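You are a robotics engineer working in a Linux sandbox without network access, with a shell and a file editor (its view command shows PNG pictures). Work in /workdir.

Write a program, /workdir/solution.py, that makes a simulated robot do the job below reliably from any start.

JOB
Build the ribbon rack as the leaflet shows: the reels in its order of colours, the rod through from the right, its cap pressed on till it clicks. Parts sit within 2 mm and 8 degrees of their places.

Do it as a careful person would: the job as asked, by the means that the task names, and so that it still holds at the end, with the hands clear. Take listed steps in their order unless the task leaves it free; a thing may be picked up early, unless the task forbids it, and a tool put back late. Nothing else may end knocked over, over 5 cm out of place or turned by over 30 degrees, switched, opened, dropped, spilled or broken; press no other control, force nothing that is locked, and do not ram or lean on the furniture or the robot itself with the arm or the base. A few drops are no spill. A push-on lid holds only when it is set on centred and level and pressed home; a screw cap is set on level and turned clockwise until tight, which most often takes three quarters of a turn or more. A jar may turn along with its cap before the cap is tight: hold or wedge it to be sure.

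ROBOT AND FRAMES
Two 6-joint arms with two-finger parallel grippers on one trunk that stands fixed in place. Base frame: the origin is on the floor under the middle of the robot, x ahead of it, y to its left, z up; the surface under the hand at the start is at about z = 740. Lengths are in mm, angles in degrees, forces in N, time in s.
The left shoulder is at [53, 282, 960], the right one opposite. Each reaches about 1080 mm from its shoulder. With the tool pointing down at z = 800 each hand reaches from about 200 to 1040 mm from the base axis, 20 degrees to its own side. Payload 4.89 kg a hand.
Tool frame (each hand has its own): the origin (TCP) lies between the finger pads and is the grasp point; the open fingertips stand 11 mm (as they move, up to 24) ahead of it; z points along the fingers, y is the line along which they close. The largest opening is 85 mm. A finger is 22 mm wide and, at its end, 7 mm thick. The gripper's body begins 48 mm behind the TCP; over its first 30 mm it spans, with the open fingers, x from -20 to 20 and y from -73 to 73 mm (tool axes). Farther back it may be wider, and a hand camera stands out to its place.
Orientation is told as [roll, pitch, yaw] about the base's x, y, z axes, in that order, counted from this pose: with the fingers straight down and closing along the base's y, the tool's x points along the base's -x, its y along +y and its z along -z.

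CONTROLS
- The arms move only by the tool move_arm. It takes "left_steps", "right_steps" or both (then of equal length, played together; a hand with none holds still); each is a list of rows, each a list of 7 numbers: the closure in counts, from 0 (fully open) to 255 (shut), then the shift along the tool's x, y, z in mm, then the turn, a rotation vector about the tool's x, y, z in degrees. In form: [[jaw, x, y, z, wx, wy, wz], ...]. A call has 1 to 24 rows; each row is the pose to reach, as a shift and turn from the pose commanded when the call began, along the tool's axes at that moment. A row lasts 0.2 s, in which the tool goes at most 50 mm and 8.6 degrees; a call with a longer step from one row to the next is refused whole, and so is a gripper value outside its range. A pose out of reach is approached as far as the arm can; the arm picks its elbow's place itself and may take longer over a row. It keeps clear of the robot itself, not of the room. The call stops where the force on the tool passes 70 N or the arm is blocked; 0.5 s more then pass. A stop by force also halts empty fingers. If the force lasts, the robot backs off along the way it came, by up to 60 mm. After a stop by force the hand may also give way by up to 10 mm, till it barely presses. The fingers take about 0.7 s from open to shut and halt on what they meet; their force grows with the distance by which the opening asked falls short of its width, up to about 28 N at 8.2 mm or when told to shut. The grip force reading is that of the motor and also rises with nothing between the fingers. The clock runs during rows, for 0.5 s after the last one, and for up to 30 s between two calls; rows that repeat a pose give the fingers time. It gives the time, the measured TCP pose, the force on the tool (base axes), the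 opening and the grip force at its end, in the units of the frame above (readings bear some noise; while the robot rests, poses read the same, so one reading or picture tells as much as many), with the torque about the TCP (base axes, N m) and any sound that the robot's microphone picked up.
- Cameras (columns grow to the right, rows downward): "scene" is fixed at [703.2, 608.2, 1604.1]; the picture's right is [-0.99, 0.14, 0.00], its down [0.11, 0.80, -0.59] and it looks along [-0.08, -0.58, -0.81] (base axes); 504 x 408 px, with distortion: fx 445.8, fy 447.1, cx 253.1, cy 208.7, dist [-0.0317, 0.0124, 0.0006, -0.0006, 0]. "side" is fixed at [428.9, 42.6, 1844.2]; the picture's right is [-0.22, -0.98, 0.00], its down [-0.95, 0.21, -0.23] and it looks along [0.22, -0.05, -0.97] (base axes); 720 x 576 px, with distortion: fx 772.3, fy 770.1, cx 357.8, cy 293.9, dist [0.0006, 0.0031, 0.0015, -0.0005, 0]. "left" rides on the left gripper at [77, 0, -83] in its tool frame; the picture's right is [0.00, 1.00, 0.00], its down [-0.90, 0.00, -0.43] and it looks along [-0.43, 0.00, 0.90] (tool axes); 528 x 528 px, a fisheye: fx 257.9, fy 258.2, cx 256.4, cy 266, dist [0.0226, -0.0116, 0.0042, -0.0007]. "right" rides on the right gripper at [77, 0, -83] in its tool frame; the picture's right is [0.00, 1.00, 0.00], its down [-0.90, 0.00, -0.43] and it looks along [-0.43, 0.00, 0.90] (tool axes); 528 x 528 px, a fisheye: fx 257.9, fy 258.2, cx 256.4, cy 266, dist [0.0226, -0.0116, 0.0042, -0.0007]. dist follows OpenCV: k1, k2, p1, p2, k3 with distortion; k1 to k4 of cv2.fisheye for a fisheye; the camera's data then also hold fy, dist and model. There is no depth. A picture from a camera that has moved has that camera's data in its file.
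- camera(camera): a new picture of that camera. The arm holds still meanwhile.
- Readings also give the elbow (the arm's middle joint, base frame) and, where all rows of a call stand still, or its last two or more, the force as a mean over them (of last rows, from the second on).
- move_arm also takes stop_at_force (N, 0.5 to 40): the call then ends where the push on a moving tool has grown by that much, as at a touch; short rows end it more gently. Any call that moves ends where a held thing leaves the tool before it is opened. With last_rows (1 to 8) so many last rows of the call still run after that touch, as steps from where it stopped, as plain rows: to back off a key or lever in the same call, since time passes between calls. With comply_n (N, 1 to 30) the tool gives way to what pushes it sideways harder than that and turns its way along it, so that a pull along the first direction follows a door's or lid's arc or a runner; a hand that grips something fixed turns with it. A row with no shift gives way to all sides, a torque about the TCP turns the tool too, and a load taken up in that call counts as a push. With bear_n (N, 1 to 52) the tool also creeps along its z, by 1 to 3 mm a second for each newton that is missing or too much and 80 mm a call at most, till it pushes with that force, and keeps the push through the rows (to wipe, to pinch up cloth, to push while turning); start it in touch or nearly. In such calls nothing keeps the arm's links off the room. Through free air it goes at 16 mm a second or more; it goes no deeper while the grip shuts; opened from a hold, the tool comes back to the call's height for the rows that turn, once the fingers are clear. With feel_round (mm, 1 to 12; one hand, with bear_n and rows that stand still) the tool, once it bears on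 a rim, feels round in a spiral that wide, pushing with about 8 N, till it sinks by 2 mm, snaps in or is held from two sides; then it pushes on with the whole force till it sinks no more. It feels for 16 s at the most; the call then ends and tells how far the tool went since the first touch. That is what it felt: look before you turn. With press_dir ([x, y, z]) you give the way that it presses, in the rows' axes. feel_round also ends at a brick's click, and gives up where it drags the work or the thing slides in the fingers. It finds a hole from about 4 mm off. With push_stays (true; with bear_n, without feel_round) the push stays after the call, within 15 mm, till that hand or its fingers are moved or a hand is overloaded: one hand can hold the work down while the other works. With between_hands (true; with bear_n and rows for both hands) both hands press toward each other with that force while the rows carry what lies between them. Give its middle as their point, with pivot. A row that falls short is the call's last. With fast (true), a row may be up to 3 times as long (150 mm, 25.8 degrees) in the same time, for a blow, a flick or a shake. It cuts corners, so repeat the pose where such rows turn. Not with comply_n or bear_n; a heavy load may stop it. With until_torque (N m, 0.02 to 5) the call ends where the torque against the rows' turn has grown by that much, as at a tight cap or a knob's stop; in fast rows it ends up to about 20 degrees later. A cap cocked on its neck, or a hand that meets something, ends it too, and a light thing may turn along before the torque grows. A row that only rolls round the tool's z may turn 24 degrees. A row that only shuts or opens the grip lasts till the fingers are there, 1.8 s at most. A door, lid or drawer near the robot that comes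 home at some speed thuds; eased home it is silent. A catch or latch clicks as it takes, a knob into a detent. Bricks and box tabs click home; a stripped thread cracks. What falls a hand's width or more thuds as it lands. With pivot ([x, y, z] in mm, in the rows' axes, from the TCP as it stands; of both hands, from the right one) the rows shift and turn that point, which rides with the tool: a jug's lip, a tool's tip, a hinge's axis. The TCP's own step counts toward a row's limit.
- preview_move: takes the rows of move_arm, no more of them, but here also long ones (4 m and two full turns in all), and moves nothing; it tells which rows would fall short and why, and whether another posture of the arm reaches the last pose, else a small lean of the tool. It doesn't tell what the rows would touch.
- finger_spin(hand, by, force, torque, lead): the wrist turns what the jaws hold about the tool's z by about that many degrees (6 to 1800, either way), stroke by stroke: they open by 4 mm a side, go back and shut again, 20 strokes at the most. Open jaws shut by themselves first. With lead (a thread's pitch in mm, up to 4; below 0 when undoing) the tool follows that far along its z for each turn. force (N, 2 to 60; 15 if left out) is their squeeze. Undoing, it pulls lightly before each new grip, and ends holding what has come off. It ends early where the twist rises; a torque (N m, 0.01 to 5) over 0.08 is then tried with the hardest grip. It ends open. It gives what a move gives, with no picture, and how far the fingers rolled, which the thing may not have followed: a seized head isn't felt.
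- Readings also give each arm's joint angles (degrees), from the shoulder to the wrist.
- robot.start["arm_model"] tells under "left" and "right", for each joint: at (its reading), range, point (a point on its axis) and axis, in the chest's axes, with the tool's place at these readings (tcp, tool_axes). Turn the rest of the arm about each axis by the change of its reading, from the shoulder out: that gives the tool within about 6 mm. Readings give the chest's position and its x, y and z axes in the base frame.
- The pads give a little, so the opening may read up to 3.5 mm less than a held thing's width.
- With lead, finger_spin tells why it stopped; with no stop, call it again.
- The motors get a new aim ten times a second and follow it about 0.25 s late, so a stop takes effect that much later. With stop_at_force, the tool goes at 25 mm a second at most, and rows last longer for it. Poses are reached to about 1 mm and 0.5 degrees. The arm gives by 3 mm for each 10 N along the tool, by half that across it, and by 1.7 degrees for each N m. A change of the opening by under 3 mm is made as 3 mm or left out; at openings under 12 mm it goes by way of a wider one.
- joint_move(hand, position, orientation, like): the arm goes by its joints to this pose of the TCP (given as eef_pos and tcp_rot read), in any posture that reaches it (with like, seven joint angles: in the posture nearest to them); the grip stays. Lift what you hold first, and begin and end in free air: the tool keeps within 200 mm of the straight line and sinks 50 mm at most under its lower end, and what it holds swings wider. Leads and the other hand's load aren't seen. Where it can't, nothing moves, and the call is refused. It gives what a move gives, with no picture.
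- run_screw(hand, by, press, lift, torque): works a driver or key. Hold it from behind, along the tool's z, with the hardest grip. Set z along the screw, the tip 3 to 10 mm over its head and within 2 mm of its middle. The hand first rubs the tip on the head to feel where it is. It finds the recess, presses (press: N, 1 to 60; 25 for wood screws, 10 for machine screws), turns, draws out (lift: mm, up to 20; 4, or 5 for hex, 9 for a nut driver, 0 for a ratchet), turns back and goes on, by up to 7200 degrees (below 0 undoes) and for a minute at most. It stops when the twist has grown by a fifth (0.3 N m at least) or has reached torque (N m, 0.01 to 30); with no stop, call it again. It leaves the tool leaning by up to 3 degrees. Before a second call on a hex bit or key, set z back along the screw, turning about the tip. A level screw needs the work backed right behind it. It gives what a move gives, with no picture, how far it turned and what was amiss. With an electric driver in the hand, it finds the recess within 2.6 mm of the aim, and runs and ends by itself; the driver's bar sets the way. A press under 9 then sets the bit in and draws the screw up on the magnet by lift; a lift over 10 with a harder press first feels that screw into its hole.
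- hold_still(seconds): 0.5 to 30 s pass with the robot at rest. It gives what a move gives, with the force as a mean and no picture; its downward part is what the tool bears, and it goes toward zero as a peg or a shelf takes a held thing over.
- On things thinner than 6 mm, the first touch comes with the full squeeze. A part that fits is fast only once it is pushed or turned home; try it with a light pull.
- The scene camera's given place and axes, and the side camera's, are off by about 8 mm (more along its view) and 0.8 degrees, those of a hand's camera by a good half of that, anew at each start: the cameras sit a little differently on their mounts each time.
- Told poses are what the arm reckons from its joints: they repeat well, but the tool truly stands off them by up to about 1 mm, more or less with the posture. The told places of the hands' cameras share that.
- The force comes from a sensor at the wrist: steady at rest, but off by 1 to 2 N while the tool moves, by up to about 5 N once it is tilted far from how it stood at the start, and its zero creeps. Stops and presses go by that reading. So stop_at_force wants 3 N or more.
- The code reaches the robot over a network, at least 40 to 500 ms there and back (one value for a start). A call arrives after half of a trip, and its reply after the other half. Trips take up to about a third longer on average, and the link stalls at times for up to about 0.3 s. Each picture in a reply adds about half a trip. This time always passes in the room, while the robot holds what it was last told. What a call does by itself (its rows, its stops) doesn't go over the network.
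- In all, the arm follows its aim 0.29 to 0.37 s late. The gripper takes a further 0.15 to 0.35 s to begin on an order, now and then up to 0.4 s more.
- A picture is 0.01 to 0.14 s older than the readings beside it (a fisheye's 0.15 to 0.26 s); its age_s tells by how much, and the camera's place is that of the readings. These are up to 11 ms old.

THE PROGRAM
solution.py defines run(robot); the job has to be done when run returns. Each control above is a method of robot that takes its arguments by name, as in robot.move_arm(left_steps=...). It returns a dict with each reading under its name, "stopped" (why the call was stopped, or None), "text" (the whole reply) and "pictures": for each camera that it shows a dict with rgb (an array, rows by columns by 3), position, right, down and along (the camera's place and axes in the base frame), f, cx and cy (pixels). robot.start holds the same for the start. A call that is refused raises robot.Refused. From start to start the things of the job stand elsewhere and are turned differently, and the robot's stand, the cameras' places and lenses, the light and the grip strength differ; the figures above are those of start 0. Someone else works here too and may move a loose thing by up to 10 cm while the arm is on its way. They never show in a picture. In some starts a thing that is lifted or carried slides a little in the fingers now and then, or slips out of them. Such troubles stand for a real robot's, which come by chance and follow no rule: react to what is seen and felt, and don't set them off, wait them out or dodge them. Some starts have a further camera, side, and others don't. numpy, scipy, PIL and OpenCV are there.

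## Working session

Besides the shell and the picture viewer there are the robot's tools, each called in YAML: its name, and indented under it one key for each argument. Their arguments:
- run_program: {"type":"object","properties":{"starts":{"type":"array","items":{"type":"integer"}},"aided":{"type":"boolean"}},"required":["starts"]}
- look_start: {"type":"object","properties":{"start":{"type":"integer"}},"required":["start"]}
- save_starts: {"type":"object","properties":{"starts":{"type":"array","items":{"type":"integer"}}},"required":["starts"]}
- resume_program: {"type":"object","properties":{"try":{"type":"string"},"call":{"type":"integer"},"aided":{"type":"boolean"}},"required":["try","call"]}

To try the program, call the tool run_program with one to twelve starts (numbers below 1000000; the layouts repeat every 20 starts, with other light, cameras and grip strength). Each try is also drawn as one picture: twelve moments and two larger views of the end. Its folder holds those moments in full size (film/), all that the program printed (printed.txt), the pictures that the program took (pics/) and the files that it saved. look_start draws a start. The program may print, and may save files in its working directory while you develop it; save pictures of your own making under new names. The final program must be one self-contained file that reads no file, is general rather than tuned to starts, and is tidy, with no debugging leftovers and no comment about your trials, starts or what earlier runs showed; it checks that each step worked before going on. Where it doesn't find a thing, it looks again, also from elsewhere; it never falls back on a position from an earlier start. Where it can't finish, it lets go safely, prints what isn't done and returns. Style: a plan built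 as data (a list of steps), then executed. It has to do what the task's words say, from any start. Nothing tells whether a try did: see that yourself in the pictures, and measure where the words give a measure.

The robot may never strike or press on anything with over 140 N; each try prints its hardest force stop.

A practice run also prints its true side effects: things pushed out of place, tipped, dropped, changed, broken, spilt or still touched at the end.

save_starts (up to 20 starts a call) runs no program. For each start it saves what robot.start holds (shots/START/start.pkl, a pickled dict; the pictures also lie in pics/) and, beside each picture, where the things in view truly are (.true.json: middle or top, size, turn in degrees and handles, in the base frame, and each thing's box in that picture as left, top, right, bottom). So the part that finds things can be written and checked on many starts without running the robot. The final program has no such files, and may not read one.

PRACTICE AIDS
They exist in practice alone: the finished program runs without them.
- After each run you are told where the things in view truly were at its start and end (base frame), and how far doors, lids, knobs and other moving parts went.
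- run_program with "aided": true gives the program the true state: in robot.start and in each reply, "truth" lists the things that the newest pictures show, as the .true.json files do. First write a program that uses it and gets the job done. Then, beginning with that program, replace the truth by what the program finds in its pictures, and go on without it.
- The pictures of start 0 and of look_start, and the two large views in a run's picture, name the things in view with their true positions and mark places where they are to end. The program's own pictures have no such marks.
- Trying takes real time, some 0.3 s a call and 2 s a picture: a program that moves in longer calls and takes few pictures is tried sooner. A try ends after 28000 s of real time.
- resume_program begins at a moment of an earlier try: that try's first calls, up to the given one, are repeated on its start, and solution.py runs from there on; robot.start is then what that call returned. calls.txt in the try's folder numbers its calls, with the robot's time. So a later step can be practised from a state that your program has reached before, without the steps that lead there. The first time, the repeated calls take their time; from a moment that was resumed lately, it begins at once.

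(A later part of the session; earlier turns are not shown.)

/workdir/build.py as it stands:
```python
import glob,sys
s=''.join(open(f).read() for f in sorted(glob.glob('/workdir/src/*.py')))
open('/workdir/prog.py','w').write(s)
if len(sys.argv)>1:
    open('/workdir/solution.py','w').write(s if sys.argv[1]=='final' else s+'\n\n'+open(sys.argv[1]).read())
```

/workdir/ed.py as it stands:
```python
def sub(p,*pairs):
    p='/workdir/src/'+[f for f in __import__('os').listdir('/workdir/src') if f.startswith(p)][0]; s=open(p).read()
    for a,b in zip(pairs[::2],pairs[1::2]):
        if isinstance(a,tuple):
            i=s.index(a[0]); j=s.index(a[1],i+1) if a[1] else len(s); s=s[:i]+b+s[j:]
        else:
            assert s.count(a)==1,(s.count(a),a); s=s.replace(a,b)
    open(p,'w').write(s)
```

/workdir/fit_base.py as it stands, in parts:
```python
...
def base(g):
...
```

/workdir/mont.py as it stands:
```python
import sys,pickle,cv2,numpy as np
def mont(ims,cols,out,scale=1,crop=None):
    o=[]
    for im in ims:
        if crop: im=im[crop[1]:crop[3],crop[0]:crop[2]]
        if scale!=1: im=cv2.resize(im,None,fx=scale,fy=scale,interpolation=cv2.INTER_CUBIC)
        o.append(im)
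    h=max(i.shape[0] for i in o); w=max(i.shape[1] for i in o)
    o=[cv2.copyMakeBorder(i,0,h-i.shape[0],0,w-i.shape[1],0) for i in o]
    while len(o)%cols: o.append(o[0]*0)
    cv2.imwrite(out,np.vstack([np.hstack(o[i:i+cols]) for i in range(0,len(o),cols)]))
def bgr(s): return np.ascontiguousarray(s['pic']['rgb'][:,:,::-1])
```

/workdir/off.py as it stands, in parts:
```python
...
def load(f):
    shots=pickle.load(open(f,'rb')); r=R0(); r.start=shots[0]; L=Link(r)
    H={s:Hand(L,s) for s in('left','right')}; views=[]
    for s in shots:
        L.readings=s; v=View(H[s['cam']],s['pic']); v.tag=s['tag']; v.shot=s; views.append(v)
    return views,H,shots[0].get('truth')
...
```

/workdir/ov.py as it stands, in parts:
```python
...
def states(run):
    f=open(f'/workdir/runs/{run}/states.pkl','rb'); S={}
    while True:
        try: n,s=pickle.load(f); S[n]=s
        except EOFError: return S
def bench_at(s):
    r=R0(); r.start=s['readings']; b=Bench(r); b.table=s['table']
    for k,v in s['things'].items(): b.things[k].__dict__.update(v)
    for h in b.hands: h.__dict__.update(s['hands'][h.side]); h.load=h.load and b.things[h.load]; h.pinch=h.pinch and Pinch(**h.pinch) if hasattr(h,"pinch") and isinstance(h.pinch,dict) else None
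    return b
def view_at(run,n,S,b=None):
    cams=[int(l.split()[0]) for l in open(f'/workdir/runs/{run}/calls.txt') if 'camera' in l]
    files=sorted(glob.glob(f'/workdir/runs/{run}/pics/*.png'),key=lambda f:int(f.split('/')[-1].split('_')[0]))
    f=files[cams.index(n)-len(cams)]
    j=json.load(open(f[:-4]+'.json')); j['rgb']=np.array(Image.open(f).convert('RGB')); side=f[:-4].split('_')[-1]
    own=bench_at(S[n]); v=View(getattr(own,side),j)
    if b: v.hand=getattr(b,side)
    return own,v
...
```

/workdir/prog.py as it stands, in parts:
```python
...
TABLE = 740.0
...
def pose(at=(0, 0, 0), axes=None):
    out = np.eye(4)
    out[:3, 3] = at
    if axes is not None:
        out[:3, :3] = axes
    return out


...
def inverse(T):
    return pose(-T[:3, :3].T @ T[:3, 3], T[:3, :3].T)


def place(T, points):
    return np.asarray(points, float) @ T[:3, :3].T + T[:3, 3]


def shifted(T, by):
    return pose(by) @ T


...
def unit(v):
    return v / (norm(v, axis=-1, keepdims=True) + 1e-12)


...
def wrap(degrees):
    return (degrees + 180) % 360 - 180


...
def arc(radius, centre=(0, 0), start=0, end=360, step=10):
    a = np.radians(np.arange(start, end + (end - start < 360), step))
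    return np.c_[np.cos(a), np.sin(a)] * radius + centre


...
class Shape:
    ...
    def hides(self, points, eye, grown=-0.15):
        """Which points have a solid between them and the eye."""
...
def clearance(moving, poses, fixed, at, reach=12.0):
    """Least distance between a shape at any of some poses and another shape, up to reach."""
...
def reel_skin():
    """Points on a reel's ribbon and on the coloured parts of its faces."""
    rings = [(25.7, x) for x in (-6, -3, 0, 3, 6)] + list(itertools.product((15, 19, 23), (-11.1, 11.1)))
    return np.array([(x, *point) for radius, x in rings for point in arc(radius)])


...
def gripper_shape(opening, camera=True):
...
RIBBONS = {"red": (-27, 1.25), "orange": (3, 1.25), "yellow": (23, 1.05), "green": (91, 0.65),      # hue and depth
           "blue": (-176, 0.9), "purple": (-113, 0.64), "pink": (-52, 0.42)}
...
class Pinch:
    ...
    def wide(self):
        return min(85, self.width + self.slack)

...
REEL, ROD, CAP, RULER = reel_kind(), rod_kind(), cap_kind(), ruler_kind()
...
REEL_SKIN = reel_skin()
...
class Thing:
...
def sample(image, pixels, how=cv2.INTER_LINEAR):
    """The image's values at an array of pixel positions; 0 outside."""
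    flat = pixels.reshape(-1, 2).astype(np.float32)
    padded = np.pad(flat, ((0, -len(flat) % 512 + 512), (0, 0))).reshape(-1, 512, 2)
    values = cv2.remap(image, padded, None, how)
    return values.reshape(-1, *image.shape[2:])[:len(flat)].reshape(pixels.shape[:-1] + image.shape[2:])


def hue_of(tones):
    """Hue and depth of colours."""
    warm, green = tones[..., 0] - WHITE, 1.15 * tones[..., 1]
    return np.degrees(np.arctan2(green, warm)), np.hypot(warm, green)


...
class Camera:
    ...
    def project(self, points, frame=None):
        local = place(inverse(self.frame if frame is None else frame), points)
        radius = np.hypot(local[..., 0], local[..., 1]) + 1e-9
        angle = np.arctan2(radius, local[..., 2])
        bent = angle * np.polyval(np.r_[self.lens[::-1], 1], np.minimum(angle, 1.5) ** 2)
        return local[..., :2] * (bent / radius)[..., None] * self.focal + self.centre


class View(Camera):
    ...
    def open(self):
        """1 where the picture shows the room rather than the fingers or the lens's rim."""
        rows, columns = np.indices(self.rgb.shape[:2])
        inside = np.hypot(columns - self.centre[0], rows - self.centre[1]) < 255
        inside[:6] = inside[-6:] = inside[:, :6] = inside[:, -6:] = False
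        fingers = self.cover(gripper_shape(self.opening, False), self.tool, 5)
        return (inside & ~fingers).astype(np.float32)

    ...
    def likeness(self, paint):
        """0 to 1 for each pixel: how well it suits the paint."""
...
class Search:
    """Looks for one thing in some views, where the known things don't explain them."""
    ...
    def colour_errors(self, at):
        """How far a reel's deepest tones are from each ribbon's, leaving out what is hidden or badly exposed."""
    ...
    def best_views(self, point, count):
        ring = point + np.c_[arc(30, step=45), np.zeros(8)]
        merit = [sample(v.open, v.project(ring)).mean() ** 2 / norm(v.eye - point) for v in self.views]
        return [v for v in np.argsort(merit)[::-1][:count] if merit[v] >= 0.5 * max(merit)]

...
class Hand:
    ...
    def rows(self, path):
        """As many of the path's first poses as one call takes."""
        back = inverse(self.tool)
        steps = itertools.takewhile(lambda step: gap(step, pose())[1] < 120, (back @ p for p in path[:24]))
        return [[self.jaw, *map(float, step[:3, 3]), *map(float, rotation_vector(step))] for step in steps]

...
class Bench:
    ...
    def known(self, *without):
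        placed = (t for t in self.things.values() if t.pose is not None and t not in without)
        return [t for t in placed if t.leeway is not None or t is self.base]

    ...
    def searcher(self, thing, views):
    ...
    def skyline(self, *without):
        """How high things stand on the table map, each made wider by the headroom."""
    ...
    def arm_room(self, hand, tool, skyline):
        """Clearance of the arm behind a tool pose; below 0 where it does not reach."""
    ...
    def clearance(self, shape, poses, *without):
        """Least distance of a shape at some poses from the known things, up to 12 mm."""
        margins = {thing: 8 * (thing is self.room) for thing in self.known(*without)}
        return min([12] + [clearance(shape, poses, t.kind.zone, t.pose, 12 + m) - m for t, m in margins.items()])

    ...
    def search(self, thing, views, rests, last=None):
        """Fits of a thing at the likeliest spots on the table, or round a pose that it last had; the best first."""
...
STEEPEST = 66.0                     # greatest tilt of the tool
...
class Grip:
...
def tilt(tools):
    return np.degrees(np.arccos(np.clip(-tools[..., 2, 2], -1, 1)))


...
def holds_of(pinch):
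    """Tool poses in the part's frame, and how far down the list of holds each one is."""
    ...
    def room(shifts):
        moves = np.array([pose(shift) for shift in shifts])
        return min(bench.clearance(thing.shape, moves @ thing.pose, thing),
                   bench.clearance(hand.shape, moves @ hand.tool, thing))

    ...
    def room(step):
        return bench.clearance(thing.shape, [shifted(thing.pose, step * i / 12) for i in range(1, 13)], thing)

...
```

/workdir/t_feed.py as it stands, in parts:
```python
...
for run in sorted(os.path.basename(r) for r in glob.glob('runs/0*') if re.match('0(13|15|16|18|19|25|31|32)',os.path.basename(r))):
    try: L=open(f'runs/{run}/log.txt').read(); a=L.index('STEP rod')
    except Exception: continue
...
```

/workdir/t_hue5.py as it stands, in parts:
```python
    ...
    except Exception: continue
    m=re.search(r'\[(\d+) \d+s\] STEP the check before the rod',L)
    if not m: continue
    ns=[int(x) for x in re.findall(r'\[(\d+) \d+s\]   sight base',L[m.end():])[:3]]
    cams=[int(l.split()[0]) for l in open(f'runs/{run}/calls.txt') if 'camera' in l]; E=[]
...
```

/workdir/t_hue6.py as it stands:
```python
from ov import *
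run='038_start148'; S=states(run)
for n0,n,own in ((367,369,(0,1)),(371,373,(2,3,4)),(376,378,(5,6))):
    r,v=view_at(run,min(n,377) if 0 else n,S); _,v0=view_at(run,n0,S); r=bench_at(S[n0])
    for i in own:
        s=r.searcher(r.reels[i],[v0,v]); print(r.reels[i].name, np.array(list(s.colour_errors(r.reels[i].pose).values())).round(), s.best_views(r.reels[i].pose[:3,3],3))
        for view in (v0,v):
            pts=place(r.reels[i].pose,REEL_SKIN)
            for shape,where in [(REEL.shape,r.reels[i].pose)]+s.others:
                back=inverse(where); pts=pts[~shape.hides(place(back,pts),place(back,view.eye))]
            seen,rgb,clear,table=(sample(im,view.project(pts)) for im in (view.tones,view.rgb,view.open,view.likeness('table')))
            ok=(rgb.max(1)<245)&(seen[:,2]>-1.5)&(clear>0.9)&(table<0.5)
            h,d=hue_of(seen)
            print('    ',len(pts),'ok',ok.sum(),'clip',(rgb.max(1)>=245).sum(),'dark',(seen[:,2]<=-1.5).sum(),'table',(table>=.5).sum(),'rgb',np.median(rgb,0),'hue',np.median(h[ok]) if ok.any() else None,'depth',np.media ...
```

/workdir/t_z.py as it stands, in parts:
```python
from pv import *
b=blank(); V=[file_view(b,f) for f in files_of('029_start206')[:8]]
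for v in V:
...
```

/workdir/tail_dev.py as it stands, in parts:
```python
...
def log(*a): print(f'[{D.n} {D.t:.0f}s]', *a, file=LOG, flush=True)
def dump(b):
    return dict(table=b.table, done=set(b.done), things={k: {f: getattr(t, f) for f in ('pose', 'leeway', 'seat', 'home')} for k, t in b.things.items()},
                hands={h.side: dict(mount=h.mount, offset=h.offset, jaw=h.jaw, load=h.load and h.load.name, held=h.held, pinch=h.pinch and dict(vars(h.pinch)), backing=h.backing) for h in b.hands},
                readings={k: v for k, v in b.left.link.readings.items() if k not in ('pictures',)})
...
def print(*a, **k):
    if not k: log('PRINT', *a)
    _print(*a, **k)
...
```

View /workdir/v/a.png

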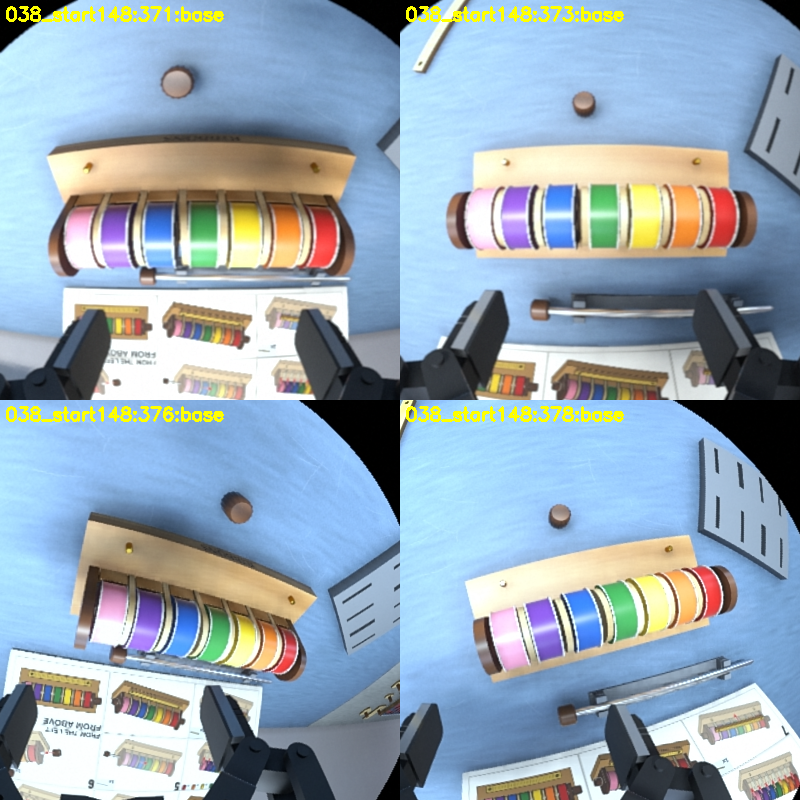

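```bash
cd /workdir && export OMP_NUM_THREADS=1 OPENBLAS_NUM_THREADS=1 && awk -F'[[ ]' '($2>=312 && $2<=347)||($2>=364 && $2<=380)' runs/038_start148/log.txt | cut -c1-150 | grep -v "divider\|cheek" | head -70; python3 - <<'E'
from ov import *
S=states('038_start148')
for n in (364,376,378,379):
    b=bench_at(S[n]); print(n,[(r.paint,(inverse(b.base.pose)@r.pose)[:3,3].round(),r.seat is not None) for r in b.reels[3:]])
E
```

```text
[312 789s]   sight base m1.50 q0.76 n538 moved[ 0.  -0.3  0.3] 0.1deg cpu0.3 
[312 789s]   in_rack blue reel 1 q0.79 n58 [ 0.6 -0.   0.2]
[312 789s] STEP purple reel cpu 158
[312 789s]   grip purple reel w54+18 right c6.5 t53/37 s0
[316 806s]   sight purple reel m1.89 q0.85 n87 moved[-0.6  0.4  0. ] 0.1deg cpu0.2 
[318 810s]   sight purple reel m1.51 q0.82 n54 moved[-0.6 -0.7 -0.2] 0.0deg cpu0.1 
[319 813s]   fingers right 0 -> 54.0
[322 820s]   held purple reel m1.26 q0.80 n53 moved[ 0.  -0.  -0.6] 0.4deg cpu0.1  w 54.0
[322 820s]   sight base m1.05 q0.73 n219 moved[0.1 0.7 0.4] 0.2deg cpu0.3 
[324 824s]   ! stopped in row 6 (right hand): the force on the tool changed by as much as  [] ('right', array([742.9,  -7. , 848.7]), array([2.7, 1.8,
[326 826s]   held purple reel m1.24 q0.79 n52 moved[ 0.   0.1 -0. ] 0.3deg cpu0.1  w 54.0
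[326 826s]   sight base m1.05 q0.73 n218 moved[-0.2  0.6  0.3] 0.1deg cpu0.3 
[328 830s]   ! stopped in row 7 (right hand): the force on the tool changed by as much as  [] ('right', array([743.5,  -5.8, 848.7]), array([2.9, 1.2,
[330 831s]   held purple reel m1.27 q0.80 n53 moved[ 0.  -0.1 -0.1] 0.2deg cpu0.1  w 54.0
[330 831s]   sight base m1.08 q0.77 n230 moved[0.1 0.5 0.5] 0.1deg cpu0.3 
[332 836s]   ! stopped in row 8 (right hand): the force on the tool changed by as much as  [] ('right', array([742.8,  -6.2, 848.7]), array([2.8, 1.7,
[334 837s]   held purple reel m1.24 q0.74 n49 moved[ 0.  -0.   0.2] 0.3deg cpu0.1  w 54.0
[334 837s]   sight base m1.06 q0.75 n225 moved[-0.1 -0.3  0.2] 0.1deg cpu0.3 
[336 840s]   held purple reel m1.23 q0.79 n52 moved[-0.  -0.  -0.1] 0.1deg cpu0.1  w 54.0
[336 840s]   sight base m1.10 q0.77 n230 moved[-0.  -0.   0.5] 0.1deg cpu0.3 
[338 844s]   ! stopped in row 6 (right hand): the force on the tool changed by as much as  [] ('right', array([742.6,  -5.3, 848.8]), array([2.6, 1.5,
[340 845s]   held purple reel m1.21 q0.77 n51 moved[0.  0.  0.1] 0.1deg cpu0.1  w 54.0
[340 845s]   sight base m1.09 q0.76 n226 moved[-0.2  0.3  0.2] 0.1deg cpu0.3 
[342 847s]   held purple reel m1.26 q0.79 n52 moved[-0.  -0.  -0.1] 0.1deg cpu0.1  w 54.0
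[342 847s]   sight base m1.09 q0.78 n234 moved[ 0.3 -0.1  0.5] 0.1deg cpu0.3 
[345 856s]   fingers right 60 -> 60.8
[347 858s]   sight base m1.13 q0.69 n247 moved[-0.2  0.5  0.4] 0.1deg cpu0.3 
[347 858s]   in_rack purple reel 1 q1.00 n70 [ 0.7 -0.   0.3]
[347 858s] STEP pink reel cpu 167
[347 858s]   grip pink reel w54+18 right c5.8 t49/41 s0
[364 900s]   sight base m1.44 q0.76 n1400 moved[0.3 0.4 0.3] 0.2deg cpu0.9 
[364 900s]   in_rack pink reel 2 q0.68 n89 [-1.1 -0.2  0. ]
[364 900s] STEP the check before the rod cpu 176
[369 914s]   sight base m1.45 q0.73 n1459 moved[-0.1 -0.2  0.3] 0.2deg cpu0.8 
[369 914s]   in_rack red reel 2 q0.92 n123 [ 0.4 -0.   0.2]
[369 914s]   in_rack orange reel 2 q0.73 n94 [ 0.2 -0.1  0.1]
[373 923s]   sight base m1.45 q0.71 n1424 moved[ 0.   0.1 -0.2] 0.1deg cpu0.8 
[373 923s]   in_rack yellow reel 2 q0.82 n92 [-0.5  0.1  0.1]
[373 923s]   in_rack green reel 2 q0.69 n96 [-1.7 -0.1 -0. ]
[373 923s]   in_rack blue reel 2 q0.87 n106 [-0.8 -0.1  0.1]
[378 938s]   sight base m1.57 q0.82 n1618 moved[0.1 0.4 0.2] 0.2deg cpu0.8 
[378 938s]   in_rack purple reel 2 q0.92 n120 [ 0.7 -0.   0.2]
[378 938s]   in_rack pink reel 2 q0.72 n94 [-1.2 -0.1  0. ]
[378 938s] PRINT the check before the rod: the reels are not in the leaflet's order
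[380 942s] STEP blue reel cpu 182
[380 942s]   grip pink reel w54+18 right c6.1 t41/49 s3
364 [('green', array([-0., 13., 50.]), True), ('blue', array([32., 13., 50.]), True), ('purple', array([64., 13., 50.]), True), ('pink', array([94., 13., 50.]), True)]
376 [('green', array([-2., 13., 50.]), True), ('blue', array([31., 13., 50.]), True), ('purple', array([64., 13., 50.]), True), ('pink', array([94., 13., 50.]), True)]
378 [('green', array([-2., 13., 50.]), True), ('blue', array([64., 13., 50.]), False), ('purple', array([94., 13., 50.]), False), ('pink', array([31., 13., 50.]), False)]
379 [('green', array([-2., 13., 50.]), True), ('blue', array([64., 13., 50.]), False), ('purple', array([94., 13., 50.]), False), ('pink', array([31., 13., 50.]), False)]
```

```bash
cd /workdir && export OMP_NUM_THREADS=1 OPENBLAS_NUM_THREADS=1 && cat > t_hue7.py <<'E'
# collects, per rack check, the raw samples of each reel (with jittered poses) for trying colour estimators
from ov import *
import re,os
runs=sorted(os.path.basename(r) for r in glob.glob('runs/0*') if re.match('0(16|18|19|25|29|31|32|38)',os.path.basename(r)))[int(sys.argv[1])::2]
rings=[(25.7,x) for x in (-6,-3,0,3,6)]+list(itertools.product((15,19,23),(-11.1,11.1)))
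P=np.array([(x,*p) for r,x in rings for p in arc(r)]); N=np.array([(0,*(p/r)) if r>25 else (np.sign(x),0,0) for r,x in rings for p in arc(r)])
out={}
for run in runs:
    if run in ('029_start206',): continue
    try: S=states(run); L=open(f'runs/{run}/log.txt').read()
    except Exception: continue
    ms=list(re.finditer(r'\[(\d+) \d+s\] STEP the check before the rod',L))
    if not ms: continue
    m=ms[0] if run=='038_start148' else ms[-1]
    ns=[int(x) for x in re.findall(r'\[(\d+) \d+s\]   sight base',L[m.end():])[:3]]
    cams=[int(l.split()[0]) for l in open(f'runs/{run}/calls.txt') if 'camera' in l]; rec=[]
    for n,own in zip(ns,((0,1),(2,3,4),(5,6))):
        r,v=view_at(run,n,S); _,v0=view_at(run,cams[cams.index(n)-1],S)
        if run=='038_start148' and n==378: r=bench_at(S[376])
        for i in own:
            others=[(t.shape,t.pose) for t in r.known(r.reels[i])]; js=[]
            for dx in (0,-1.2,1.2):
                at=r.reels[i].pose@pose((dx,0,0)); vs=[]
                for view in (v0,v):
                    pts=place(at,P); face=np.sum(unit(view.eye-pts)*(N@at[:3,:3].T),1); keep=face>0
                    for shape,where in others:
                        back=inverse(where); keep&=~shape.hides(place(back,pts),place(back,view.eye))
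                    px=view.project(pts[keep])
                    vs.append(np.c_[sample(view.tones,px),sample(view.rgb,px),sample(view.open,px),sample(view.likeness('table'),px),face[keep],abs(N[keep,0])])
                js.append(np.vstack(vs))
            rec.append(js)
    out[run]=rec
pickle.dump(out,open(f'v/hue7_{sys.argv[1]}.pkl','wb')); print(len(out))
E
python3 t_hue7.py 0 & python3 t_hue7.py 1; wait; cat t_hue4.py
```

```text
24
24
from t_hue3 import *
f=mk()
T={k:np.array([[f(a) for a in D[r][k]] for r in D if D[r][k] is not None]) for k in (0,1)}
for H,DEP in (([-26,4,27,90,-175,-112,-52],[1.25,1.25,1.05,0.65,0.9,0.64,0.42]),([-28,3,23,92,-176,-113,-48],[1.25,1.25,1.05,0.65,0.9,0.64,0.42])):
  H=np.array(H);DEP=np.array(DEP)
  for s in (30,45,60):
    for k in (0,1):
        hue,dep=hue_of(T[k]); E=np.hypot(wrap(hue[:,:,None]-H),s*np.log(dep[:,:,None]/DEP))
        own=E[:,range(7),range(7)]; oth=np.where(np.eye(7)>0,999,E)
        bad=sum((linear_sum_assignment(e**2)[1]!=range(7)).any() for e in E)
        marg=min((e[i,j]**2+e[j,i]**2-e[i,i]**2-e[j,j]**2) for e in E for i in range(7) for j in range(i))
        print(s,k,'bad',bad,'margin',int(marg),'single wrong',(E.argmin(2)!=range(7)).sum(),'own max',own.max(0).round(),'p95',np.percentile(own,95).round(),'other min',oth.min((0,2)).round())
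```

```bash
cd /workdir && export OMP_NUM_THREADS=1 OPENBLAS_NUM_THREADS=1 && cat > t_hue8.py <<'E'
from off import *
D={**pickle.load(open('v/hue7_0.pkl','rb')),**pickle.load(open('v/hue7_1.pkl','rb'))}
H=np.array([v[0] for v in RIBBONS.values()]); DEP=np.array([v[1] for v in RIBBONS.values()])
def est(a,facing,pct,table=True,clip=245):
    ok=(a[:,3:6].max(1)<clip)&(a[:,2]>-1.5)&(a[:,6]>.9)&(a[:,8]>facing)&((a[:,7]<.5)|(not table))
    t=np.vstack([np.full((1,3),.01),a[ok,:3]]); d=hue_of(t)[1]
    return np.median(t[d>=np.percentile(d,pct)],0)
for facing,pct,table,clip in [(0,60,1,245),(.2,60,1,245),(.35,60,1,245),(.5,60,1,245),(.35,40,1,245),(.35,60,0,245),(.35,75,1,245),(.35,60,1,256),(.5,60,1,256),(.42,50,1,245),(.42,50,0,256)]:
    T=np.array([[[est(a,facing,pct,table,clip) for a in js] for js in rec] for rec in D.values()])  # run, reel, jitter
    hue,dep=hue_of(T); E=np.hypot(wrap(hue[...,None]-H),35*np.log(dep[...,None]/DEP))
    own=np.array([E[:,i,:,i] for i in range(7)]).transpose(1,0,2)
    marg=np.array([min(((E[r,i,:,j]**2-E[r,i,:,i]**2).min()+(E[r,j,:,i]**2-E[r,j,:,j]**2).min()) for i in range(7) for j in range(i)) for r in range(len(E))])
    print(facing,pct,table,clip,'single wrong',(E.argmin(3)!=np.arange(7)[:,None]).sum((0,2)),'own max',own.max((0,2)).round(),'margins',np.sort(marg)[:3].round(),list(D)[marg.argmin()])
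    if (facing,pct,table,clip)==(.35,60,1,245): print('    hue',np.median(hue,(0,2)).round(),'dep',np.median(dep,(0,2)))
E
python3 t_hue8.py
```

```text
0 60 1 245 single wrong [0 0 0 0 2 0 4] own max [ 10.  30.  23.  10. 180.   7.  47.] margins [-16054.    412.    431.] 038_start148
0.2 60 1 245 single wrong [0 0 0 0 0 0 0] own max [11. 13. 23. 10. 13.  8. 21.] margins [547. 550. 555.] 016_start97
0.35 60 1 245 single wrong [0 0 0 0 0 0 0] own max [12. 17. 23. 11. 13.  8. 19.] margins [511. 533. 547.] 016_start99
    hue [ -26.    8.   24.   94. -178. -112.  -46.] dep [1.66 1.7  1.81 0.78 1.17 0.76 0.51]
0.5 60 1 245 single wrong [0 2 0 0 0 0 0] own max [ 12. 183.  23.  11.  14.   8.  18.] margins [-15594.    539.    544.] 018_start109
0.35 40 1 245 single wrong [0 0 0 0 0 0 0] own max [11. 16. 23.  9. 12.  7. 29.] margins [508. 550. 565.] 016_start97
0.35 60 0 245 single wrong [0 0 0 0 0 0 0] own max [12. 17. 23. 11. 13.  8. 31.] margins [511. 533. 547.] 016_start99
0.35 75 1 245 single wrong [0 0 0 0 0 0 0] own max [13. 17. 24. 12. 14. 10. 21.] margins [483. 520. 538.] 016_start99
0.35 60 1 256 single wrong [0 0 0 0 0 0 0] own max [12. 14. 20. 11. 13.  8. 28.] margins [551. 558. 558.] 019_start119
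0.5 60 1 256 single wrong [0 0 0 0 0 0 3] own max [12. 14. 29. 11. 14.  8. 65.] margins [529. 539. 540.] 018_start109
0.42 50 1 245 single wrong [0 0 0 0 0 0 0] own max [11. 16. 23. 10. 12.  8. 18.] margins [515. 539. 550.] 016_start99
0.42 50 0 256 single wrong [0 0 0 0 0 0 3] own max [11. 15. 31. 10. 12.  8. 68.] margins [515. 536. 541.] 032_start137
```

```bash
cd /workdir && export OMP_NUM_THREADS=1 OPENBLAS_NUM_THREADS=1 && python3 - <<'E'
from ed import sub
sub('20',('def reel_skin():','def cap_shape'),'''def reel_skin():
    """Points on a reel's ribbon and on the coloured parts of its faces, and which way each one faces."""
    ribbon = [((x, *25.7 * out), (0, *out)) for x in (-6, -3, 0, 3, 6) for out in arc(1)]
    faces = [((11.1 * side, *at), side * X) for side in (1, -1) for radius in (15, 19, 23) for at in arc(radius)]
    return np.array(ribbon + faces).transpose(1, 0, 2)


''','REEL_SKIN = reel_skin()','REEL_SKIN, SKIN_NORMALS = reel_skin()')
sub('30',('        tones = [np.full((1, 3), 0.01)]','            seen, rgb, clear'),'''        tones = []
        for view in (self.views[v] for v in self.best_views(at[:3, 3], 3)):
            facing = np.sum(unit(place(inverse(at), view.eye) - REEL_SKIN) * SKIN_NORMALS, 1) > 0.25
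            points = place(at, REEL_SKIN[facing])
            for shape, where in self.others:
                back = inverse(where)
                points = points[~shape.hides(place(back, points), place(back, view.eye))]
''','''        tones = np.vstack(tones)
''','''        tones = np.vstack(tones)
        if len(tones) < 8:
            return dict.fromkeys(RIBBONS, 50.0)
''')
sub('80','''                errors.append(bench.searcher(part, views).colour_errors(part.pose))
''','''                errors.append(bench.searcher(part, views).colour_errors(part.pose))
                errors[-1][part.paint] *= 0.9
''')
E
python3 build.py; cat > t_hue9.py <<'E'
from ov import *
import re,os
runs=sorted(os.path.basename(r) for r in glob.glob('runs/0*') if re.match('0(15|16|18|19|25|29|32|38)',os.path.basename(r)))[int(sys.argv[1])::2]
M=[];OWN=[];W=0
for run in runs:
    if run=='029_start206': continue
    try: S=states(run); L=open(f'runs/{run}/log.txt').read()
    except Exception: continue
    m=re.search(r'\[(\d+) \d+s\] STEP standing',L)
    if not m: continue
    r=bench_at(S[int(m[1])]); cams=[int(l.split()[0]) for l in open(f'runs/{run}/calls.txt') if 'camera' in l][:8]
    V=[]
    for n in cams:
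        own,v=view_at(run,n,S); h=getattr(r,v.hand.side); v.hand=h; V.append(v)
    s=Search(Thing('reel',REEL),V,[]); e=np.array([list(s.colour_errors(t.pose).values()) for t in r.reels]); OWN.append(np.diag(e)); W+=(e.argmin(1)!=range(7)).sum()
    M.append(min((e[i,j]**2+e[j,i]**2-e[i,i]**2-e[j,j]**2) for i in range(7) for j in range(i)))
print(len(M),'single wrong',W,'margins',np.sort(M)[:5].round(),'own max',np.max(OWN,0).round())
E
python3 t_hue9.py 0 & python3 t_hue9.py 1; wait; python3 t_hue6.py 2>/dev/null | grep reel; grep -n "PRINT\|find \|grip \|STEP" runs/038_start144/log.txt | sed -n '1,22p' | cut -c1-120
```

```text
27 single wrong 0 margins [723. 746. 790. 792. 798.] own max [16. 11. 19.  8.  8. 14. 23.]
29 single wrong 3 margins [-1700.   683.   756.   784.   787.] own max [29. 30. 16. 10.  8. 15. 20.]
red reel [  9.  32.  53. 123. 150.  91.  53.] [np.int64(0), np.int64(1)]
orange reel [ 35.  10.  23.  91. 179. 124.  75.] [np.int64(1), np.int64(0)]
yellow reel [ 52.  24.  19.  76. 162. 141.  91.] [np.int64(0), np.int64(1)]
green reel [122.  92.  72.   6.  91. 153. 147.] [np.int64(0), np.int64(1)]
blue reel [152. 178. 158.  92.   8.  69. 132.] [np.int64(0), np.int64(1)]
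purple reel [ 87. 117. 136. 156.  63.   7.  65.] [np.int64(1), np.int64(0)]
pink reel [ 31.  52.  68. 133. 135.  72.  15.] [np.int64(0), np.int64(1)]
1:[0 0s] STEP finding the kit cpu 1
9:[41 86s] STEP standing the base cpu 37
10:[41 86s] STEP left cheek cpu 37
11:[41 86s]   grip left cheek w48+18 left c0.9 t4/4 s0
20:[53 133s] STEP right cheek cpu 39
21:[53 133s]   grip right cheek w48+18 left c2.9 t11/11 s0
26:[59 149s] PRINT right cheek: the right cheek has left the left hand
44:[87 228s]   find right cheek True 
45:[87 228s] STEP right cheek cpu 65
46:[87 228s]   grip right cheek w48+18 None
47:[87 228s]   grip right cheek w48+18 None
48:[87 228s]   grip right cheek w78+18 None
49:[87 228s]   grip right cheek w9+18 None
50:[87 228s]   grip right cheek w48+8 None
51:[87 228s]   grip right cheek w78+8 None
52:[87 228s]   grip right cheek w9+8 None
53:[87 228s]   grip right cheek w48+18 None
54:[87 228s]   grip right cheek w78+18 None
55:[87 228s]   grip right cheek w9+18 None
56:[87 228s]   grip right cheek w48+8 None
57:[87 228s]   grip right cheek w78+8 None
58:[87 228s]   grip right cheek w9+8 None
```

```bash
cd /workdir && export OMP_NUM_THREADS=1 OPENBLAS_NUM_THREADS=1 && sed -i 's/^print(len(M)/    if M[-1]<500: print(run,e.round(),[t.pose[:2,3].round() for t in r.reels],cams)\nprint(len(M)/' t_hue9.py && (python3 t_hue9.py 0 & python3 t_hue9.py 1; wait) | grep -v "^2[79] "; python3 mx.py "038_start144:87:right cheek" "038_start144:85:right cheek" -h200 2>&1 | tail -1; awk '$1>=59 && $1<=100 && /camera/{printf "%s ",$1}' runs/038_start144/calls.txt; sed -n '26,44p' runs/038_start144/log.txt | grep -v in_rack | cut -c1-140;  grep -v "grip .* None\|in_rack" runs/038_start144/log.txt | sed -n '38,62p' | cut -c1-150
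```

```text
032_start139 [[ 29.   2.  22.  92. 178. 117.  65.]
 [  2.  30.  50. 120. 150.  90.  47.]
 [ 50.  21.   1.  70. 161. 138.  82.]
 [120.  90.  70.   1.  94. 157. 143.]
 [149. 179. 162.  94.   2.  63. 126.]
 [ 87. 116. 135. 159.  68.   5.  59.]
 [ 47.  66.  80. 141. 131.  67.   5.]] [array([ 815., -311.]), array([ 773., -435.]), array([ 569., -552.]), array([ 694., -279.]), array([ 755., -611.]), array([ 855., -428.]), array([ 522., -379.])] [2, 4, 6, 8, 11, 13, 15, 17]
63 65 68 72 74 76 78 81 83 85 87 94 [59 149s] PRINT right cheek: the right cheek has left the left hand
[63 158s]   sight base m1.95 q0.89 n575 moved[-0.5 -0.3 -0.6] 0.1deg cpu0.3 
[63 158s]   search right cheek 1 views rests 0.67[ 739. -202.  748.] 0.61[780.  91. 750.] 0.04[764.  66. 835.]
[65 164s]   sight base m1.93 q0.89 n956 moved[0.1 0.1 0. ] 0.0deg cpu0.6 
[65 164s]   search right cheek 2 views rests 0.70[ 739. -202.  748.] -0.09[763.  66. 835.] -0.47[786.  98. 740.]
[65 164s]   search right cheek 2 views free 0.70[ 739. -202.  748.] -4.67[790.  96. 723.] -5.60[ 778. -199.  744.]
[68 178s]   sight base m1.91 q0.88 n1375 moved[ 0.2 -0.1 -0.1] 0.0deg cpu0.8 
[68 178s]   search right cheek 3 views rests 0.70[ 740. -202.  748.] -0.08[764.  66. 835.] -0.58[784.  96. 740.]
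[68 178s]   search right cheek 3 views free 0.70[ 740. -202.  748.] -5.53[699.  34. 730.] -5.59[ 778. -199.  744.]
[87 228s]   search right cheek 11 views rests 1.40[1009.  180.  764.] 0.76[ 740. -201.  748.] -0.85[685.  18. 744.]
[87 228s]   search right cheek 11 views free 0.94[957. 176. 758.] 0.76[ 740. -201.  748.] -5.72[ 780. -200.  743.]
[87 228s]   find right cheek True 
[90 271s]   ! stopped in row 19 (left hand): the force on the tool changed by as much as  [] ('left', array([963. , 188.4, 812.5]), array([-0.4,  0.1,
[94 280s]   search right cheek 1 views rests 1.96[1009.  179.  764.] 1.96[1009.  179.  764.] 1.96[1009.  179.  764.]
[94 280s]   find right cheek True 
[96 318s]   ! stopped in row 20 (left hand): the force on the tool changed by as much as  [] ('left', array([962.9, 188.1, 812.7]), array([-0.7, -0.3,
[101 332s]   search right cheek 1 views rests 2.12[1009.  179.  764.] 2.12[1009.  179.  764.] 2.12[1009.  179.  764.]
[101 332s]   find right cheek True 
[104 376s]   ! stopped in row 19 (left hand): the force on the tool changed by as much as  [] ('left', array([963.2, 187.8, 813. ]), array([-0.7,  0. 
[109 390s]   search right cheek 1 views rests 1.93[1008.  179.  763.] 1.90[1009.  179.  764.] 1.89[1009.  179.  764.]
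[109 390s]   find right cheek True 
[112 433s]   ! stopped in row 19 (left hand): the force on the tool changed by as much as  [] ('left', array([963.2, 187.6, 813.1]), array([ 0. , -0.2
[114 439s] PRINT right cheek: no grip brings the right cheek to its seat
[118 445s]   search right cheek 1 views rests 1.95[1009.  179.  764.] 1.95[1009.  179.  764.] 1.95[1009.  179.  764.]
[118 445s]   find right cheek True 
[118 445s] STEP right cheek cpu 361
[120 482s]   ! stopped in row 19 (left hand): the force on the tool changed by as much as  [] ('left', array([963.4, 187. , 813.4]), array([-0.9,  0.1
[125 497s]   search right cheek 1 views rests 2.12[1009.  180.  764.] 2.12[1009.  180.  764.] 2.12[1009.  180.  764.]
[125 497s]   find right cheek True 
[128 540s]   ! stopped in row 20 (left hand): the force on the tool changed by as much as  [] ('left', array([963.3, 187.5, 813. ]), array([-0.7,  0.1
[133 555s]   search right cheek 1 views rests 1.93[1009.  179.  763.] 1.91[1009.  179.  764.] 1.90[1009.  179.  764.]
[133 555s]   find right cheek True 
[136 597s]   ! stopped in row 18 (left hand): the force on the tool changed by as much as  [] ('left', array([963.6, 187.1, 813.3]), array([-0.4, -0.3
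[140 606s]   search right cheek 1 views rests 1.93[1009.  180.  765.] 1.93[1009.  179.  764.] 1.93[1009.  179.  764.]
[140 606s]   find right cheek True 
[142 644s]   ! stopped in row 19 (left hand): the force on the tool changed by as much as  [] ('left', array([963.1, 188.1, 813. ]), array([-0.1, -0.4
[144 650s] PRINT right cheek: no grip brings the right cheek to its seat
```

```bash
cd /workdir && export OMP_NUM_THREADS=1 OPENBLAS_NUM_THREADS=1 && grep -m1 "reels (" runs/032_start139/log.txt | cut -c1-110; grep "PRINT" runs/032_start139/log.txt | cut -c1-100 | head -12; grep "PRINT ruler\|find ruler\|grip ruler\|search ruler" runs/038_start143/log.txt | sed -n '1,16p' | cut -c1-130; N=$(grep -m1 "find ruler" runs/038_start143/log.txt | sed 's/\[\([0-9]*\).*/\1/'); python3 mx.py "038_start144:94:right cheek" 038_start143:$N:ruler -h190
```

```text
[41 81s]   reels ('red', array([ 773., -435.])) ('orange', array([ 815., -311.])) ('yellow', array([ 569., -55
[272 622s] PRINT the check before the rod: the reels are not in the leaflet's order
[497 1231s] PRINT the rack is built
[41 81s]   search ruler 8 views rests 2.20[539. 289. 740.] 2.20[539. 289. 740.] 2.20[539. 289. 740.]
[489 1198s]   grip ruler w18+18 left c2.4 t0/5 s5
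[495 1219s] PRINT ruler: the ruler has left the left hand
[499 1226s]   search ruler 1 views rests 1.00[525.  15. 760.] 0.93[536.  63. 775.] 0.69[527.  14. 834.]
[501 1234s]   search ruler 2 views rests 0.88[525.  11. 760.] 0.82[536.  38. 778.] 0.39[527.  15. 835.]
[501 1234s]   search ruler 2 views free 1.76[535.  87. 765.] 0.88[525.  11. 760.] -1.10[535.  85. 753.]
[501 1234s]   find ruler True 
[501 1234s]   grip ruler w18+18 None
[501 1234s]   grip ruler w18+18 None
[501 1234s]   grip ruler w10+18 None
[501 1234s]   grip ruler w18+8 None
[501 1234s]   grip ruler w10+8 None
[501 1234s]   grip ruler w18+18 None
[501 1234s]   grip ruler w10+18 None
[501 1234s]   grip ruler w18+8 None
[501 1234s]   grip ruler w10+8 None
```

View /workdir/v/a.png

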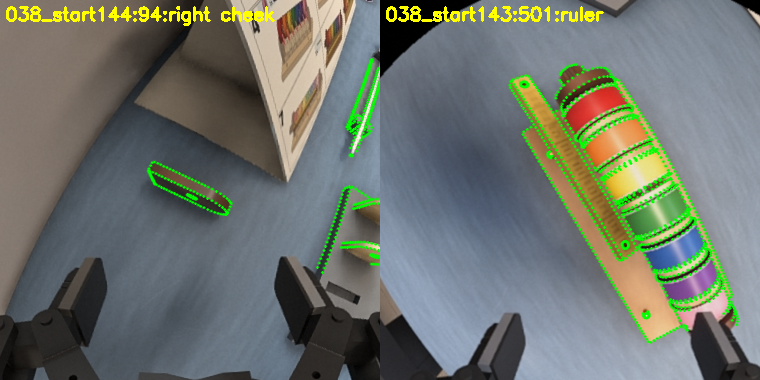

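```bash
cd /workdir && export OMP_NUM_THREADS=1 OPENBLAS_NUM_THREADS=1 && cat t_case.py; python3 - <<'E'
from ov import *
S=states('038_start144'); b=bench_at(S[87]); t=b.things['right cheek']; print('foot',b.room.pose[:2,3],'pose',t.pose[:3],t.middle)
sk=b.skyline(t)
for pinch in t.kind.pinches:
    holds,ranks=holds_of(pinch); wide=gripper_shape(pinch.wide); rows=[]
    for h,r in zip(holds,ranks):
        tool=t.pose@h
        if tilt(tool)<STEEPEST and r==0:
            col=[shifted(tool,u*Z) for u in (0,12,28,50)]
            rows.append((tilt(tool),tool[0,2],tool[0,0],b.clearance(wide,col,t),place(tool,wide.corners)[:,2].min()-TABLE,*[min(b.arm_room(hd,c,sk) for c in col[::3]) for hd in b.hands]))
    print(pinch.width); print(np.array(rows)[::3].round(1))
for n in (89,90,91,92): print(n,bench_at(S[n]).left.tool[:3,2:].T.round(2).ravel(),S[n]['readings']['left_force'])
S=states('038_start143')
for n in range(490,496): b=bench_at(S[n]); print(n,b.left.load and b.left.load.name,S[n]['readings']['left_force'])
E
```

```text
# usage: t_case.py RUN:call:thing ... : what the planner does with a part as it lay
from ov import *
import time
for a in sys.argv[1:]:
    r,n,name=a.split(':'); run=glob.glob(f'/workdir/runs/{r}*')[0].split('/')[-1]; b=bench_at(states(run)[int(n)]); t=b.things[name]; k=t.kind; t.spurned=[]
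    if t.leeway is None: t.leeway=LOOSE
    print(a,t.middle.round(),t.pose[2,:3].round(2))
    show=lambda g:g and f"{g.hand.side} c{g.cost:.1f} t{tilt(g.start @ g.tool):.0f}/{tilt(g.goal @ g.tool):.0f}"
    rack=b.base.pose; t0=time.time()
    goals=[rack@t.home@turn(X,l)@w for l in k.leans for w in k.twins]
    print('  seat',show(choose_grip(b,t,t.pose,k.pinches[0],goals,rack[:3,:3]@k.approach,{'cap':[b.left],'rod':[b.right]}.get(name))),round(time.time()-t0,1))
    spots=free_spots(b,t,np.array([540,40]))[:12:8]
    for slack,p in itertools.product((18,8),k.pinches):
        t0=time.time(); g=choose_grip(b,t,t.pose,replace(p,slack=slack),[x for s in spots for x in resting_poses(k,s,p.onto)],18*Z)
        print('  ',p.width,slack,show(g),round(time.time()-t0,1))
foot [884. -98.] pose [[   0.06    0.     -1.   1008.88]
 [  -1.      0.     -0.06  179.71]
 [   0.      1.      0.    764.1 ]] [969.92 177.29 764.11]
48
[]
78
[[  0.1  -0.    0.1 -20.8  21.7  -1.   -1. ]
 [  3.8   0.   -0.1   3.   20.9  -1.   -1. ]
 [ 11.3   0.    0.1 -17.8  19.6  -1.   -1. ]
 [ 15.1   0.   -0.1   5.2  18.9  -1.   -1. ]
 [ 22.6   0.    0.1   6.5  17.6  -1.   -1. ]
 [ 26.3   0.   -0.1   7.6  17.   -1.   -1. ]
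 [ 33.8   0.    0.1   9.3  16.  -14.   -1. ]
 [ 37.6   0.   -0.   10.   15.5 -13.4  -1. ]
 [ 45.1   0.    0.   12.   14.6 -23.4  -1. ]
 [ 48.8   0.   -0.   12.   14.2 -32.8  -1. ]
 [ 56.3   0.1   0.   12.   13.6 -29.   -1. ]
 [ 60.1   0.1  -0.   12.   -9.5 -27.6  -1. ]
 [ 63.7  -0.1   0.  -26.3 -17.3  -1.   -1. ]
 [ 59.9  -0.1  -0.  -25.8  13.4  -1.   -1. ]
 [ 52.4  -0.    0.  -26.8   7.7  -1.   -1. ]
 [ 48.7  -0.   -0.  -26.8  14.2  -1.   -1. ]
 [ 41.2  -0.    0.  -22.8  15.   -1.   -1. ]
 [ 37.4  -0.   -0.  -27.6  15.5  -1.   -1. ]
 [ 29.9  -0.    0.1 -38.5  16.5  -1.   -1. ]
 [ 26.2  -0.   -0.1 -44.5  17.1  -1.   -1. ]
 [ 18.7  -0.    0.1 -29.4  18.3  -1.   -1. ]
 [ 14.9  -0.   -0.1 -19.8  18.9  -1.   -1. ]
 [  7.4  -0.    0.1 -20.7  20.3  -1.   -1. ]
 [  3.7  -0.   -0.1  -7.8  21.   -1.   -1. ]]
9
[[  63.7    0.9   -0.4   -4.9  -10.6  -87.5   -1. ]
 [  60.     0.9    0.5   -4.    14.8   -1.    -1. ]
 [  52.5    0.8   -0.6   -4.    15.7  -32.6   -1. ]
 [  48.7    0.8    0.7   -4.4   16.2   -1.    -1. ]
 [  41.2    0.7   -0.8   -5.9   17.2   19.    -1. ]
 [  37.5    0.6    0.8   -7.4   17.8   -1.    -1. ]
 [  30.     0.5   -0.9   -9.4   19.1   53.7   -1. ]
 [  26.2    0.4    0.9  -10.8   19.7   -1.    -1. ]
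 [  18.7    0.3   -0.9  -13.4   21.1   28.9   -1. ]
 [  15.     0.3    1.   -13.6   21.8   -1.    -1. ]
 [   7.5    0.1   -1.   -13.6   23.2   -1.    -1. ]
 [   3.7    0.1    1.   -13.6   23.9   -1.    -1. ]
 [   3.8   -0.1   -1.   -13.2   23.9   -1.    -1. ]
 [   7.5   -0.1    1.   -26.    23.2   -1.    -1. ]
 [  15.    -0.3   -1.   -37.3   21.8   -1.    -1. ]
 [  18.8   -0.3    0.9  -37.8   21.1   -1.    -1. ]
 [  26.3   -0.4   -0.9  -37.7   19.7   -1.    -1. ]
 [  30.    -0.5    0.9  -52.8   19.    -1.    -1. ]
 [  37.5   -0.6   -0.8  -65.5   17.8   -1.    -1. ]
 [  41.3   -0.7    0.8  -75.3   17.2   -1.    -1. ]
 [  48.8   -0.8   -0.7  -92.5   16.2   -1.    -1. ]
 [  52.5   -0.8    0.6  -99.9   15.7   -1.    -1. ]
 [  60.    -0.9   -0.5 -110.5   14.8   -1.    -1. ]
 [  63.8   -0.9    0.4 -109.8  -10.6   -1.    -1. ]]
89 [  0.25  -0.44  -0.86 964.15 187.91 858.17] [-0.9, -0.1, 0.5]
90 [  0.25  -0.44  -0.87 963.45 188.21 812.37] [-0.4, 0.1, 1.1]
91 [  0.25  -0.44  -0.87 933.95 240.01 809.57] [-0.6, -0.4, 0.3]
92 [  0.25  -0.44  -0.87 934.05 240.11 859.47] [-0.4, -0.2, -0.1]
490 None [0.1, 0.0, 1.0]
491 None [0.1, 0.0, 1.0]
492 None [-0.2, 0.0, 0.8]
493 None [-0.2, 0.0, 0.8]
494 ruler [0.0, 0.0, 0.9]
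495 None [0.1, 0.0, 0.6]
```

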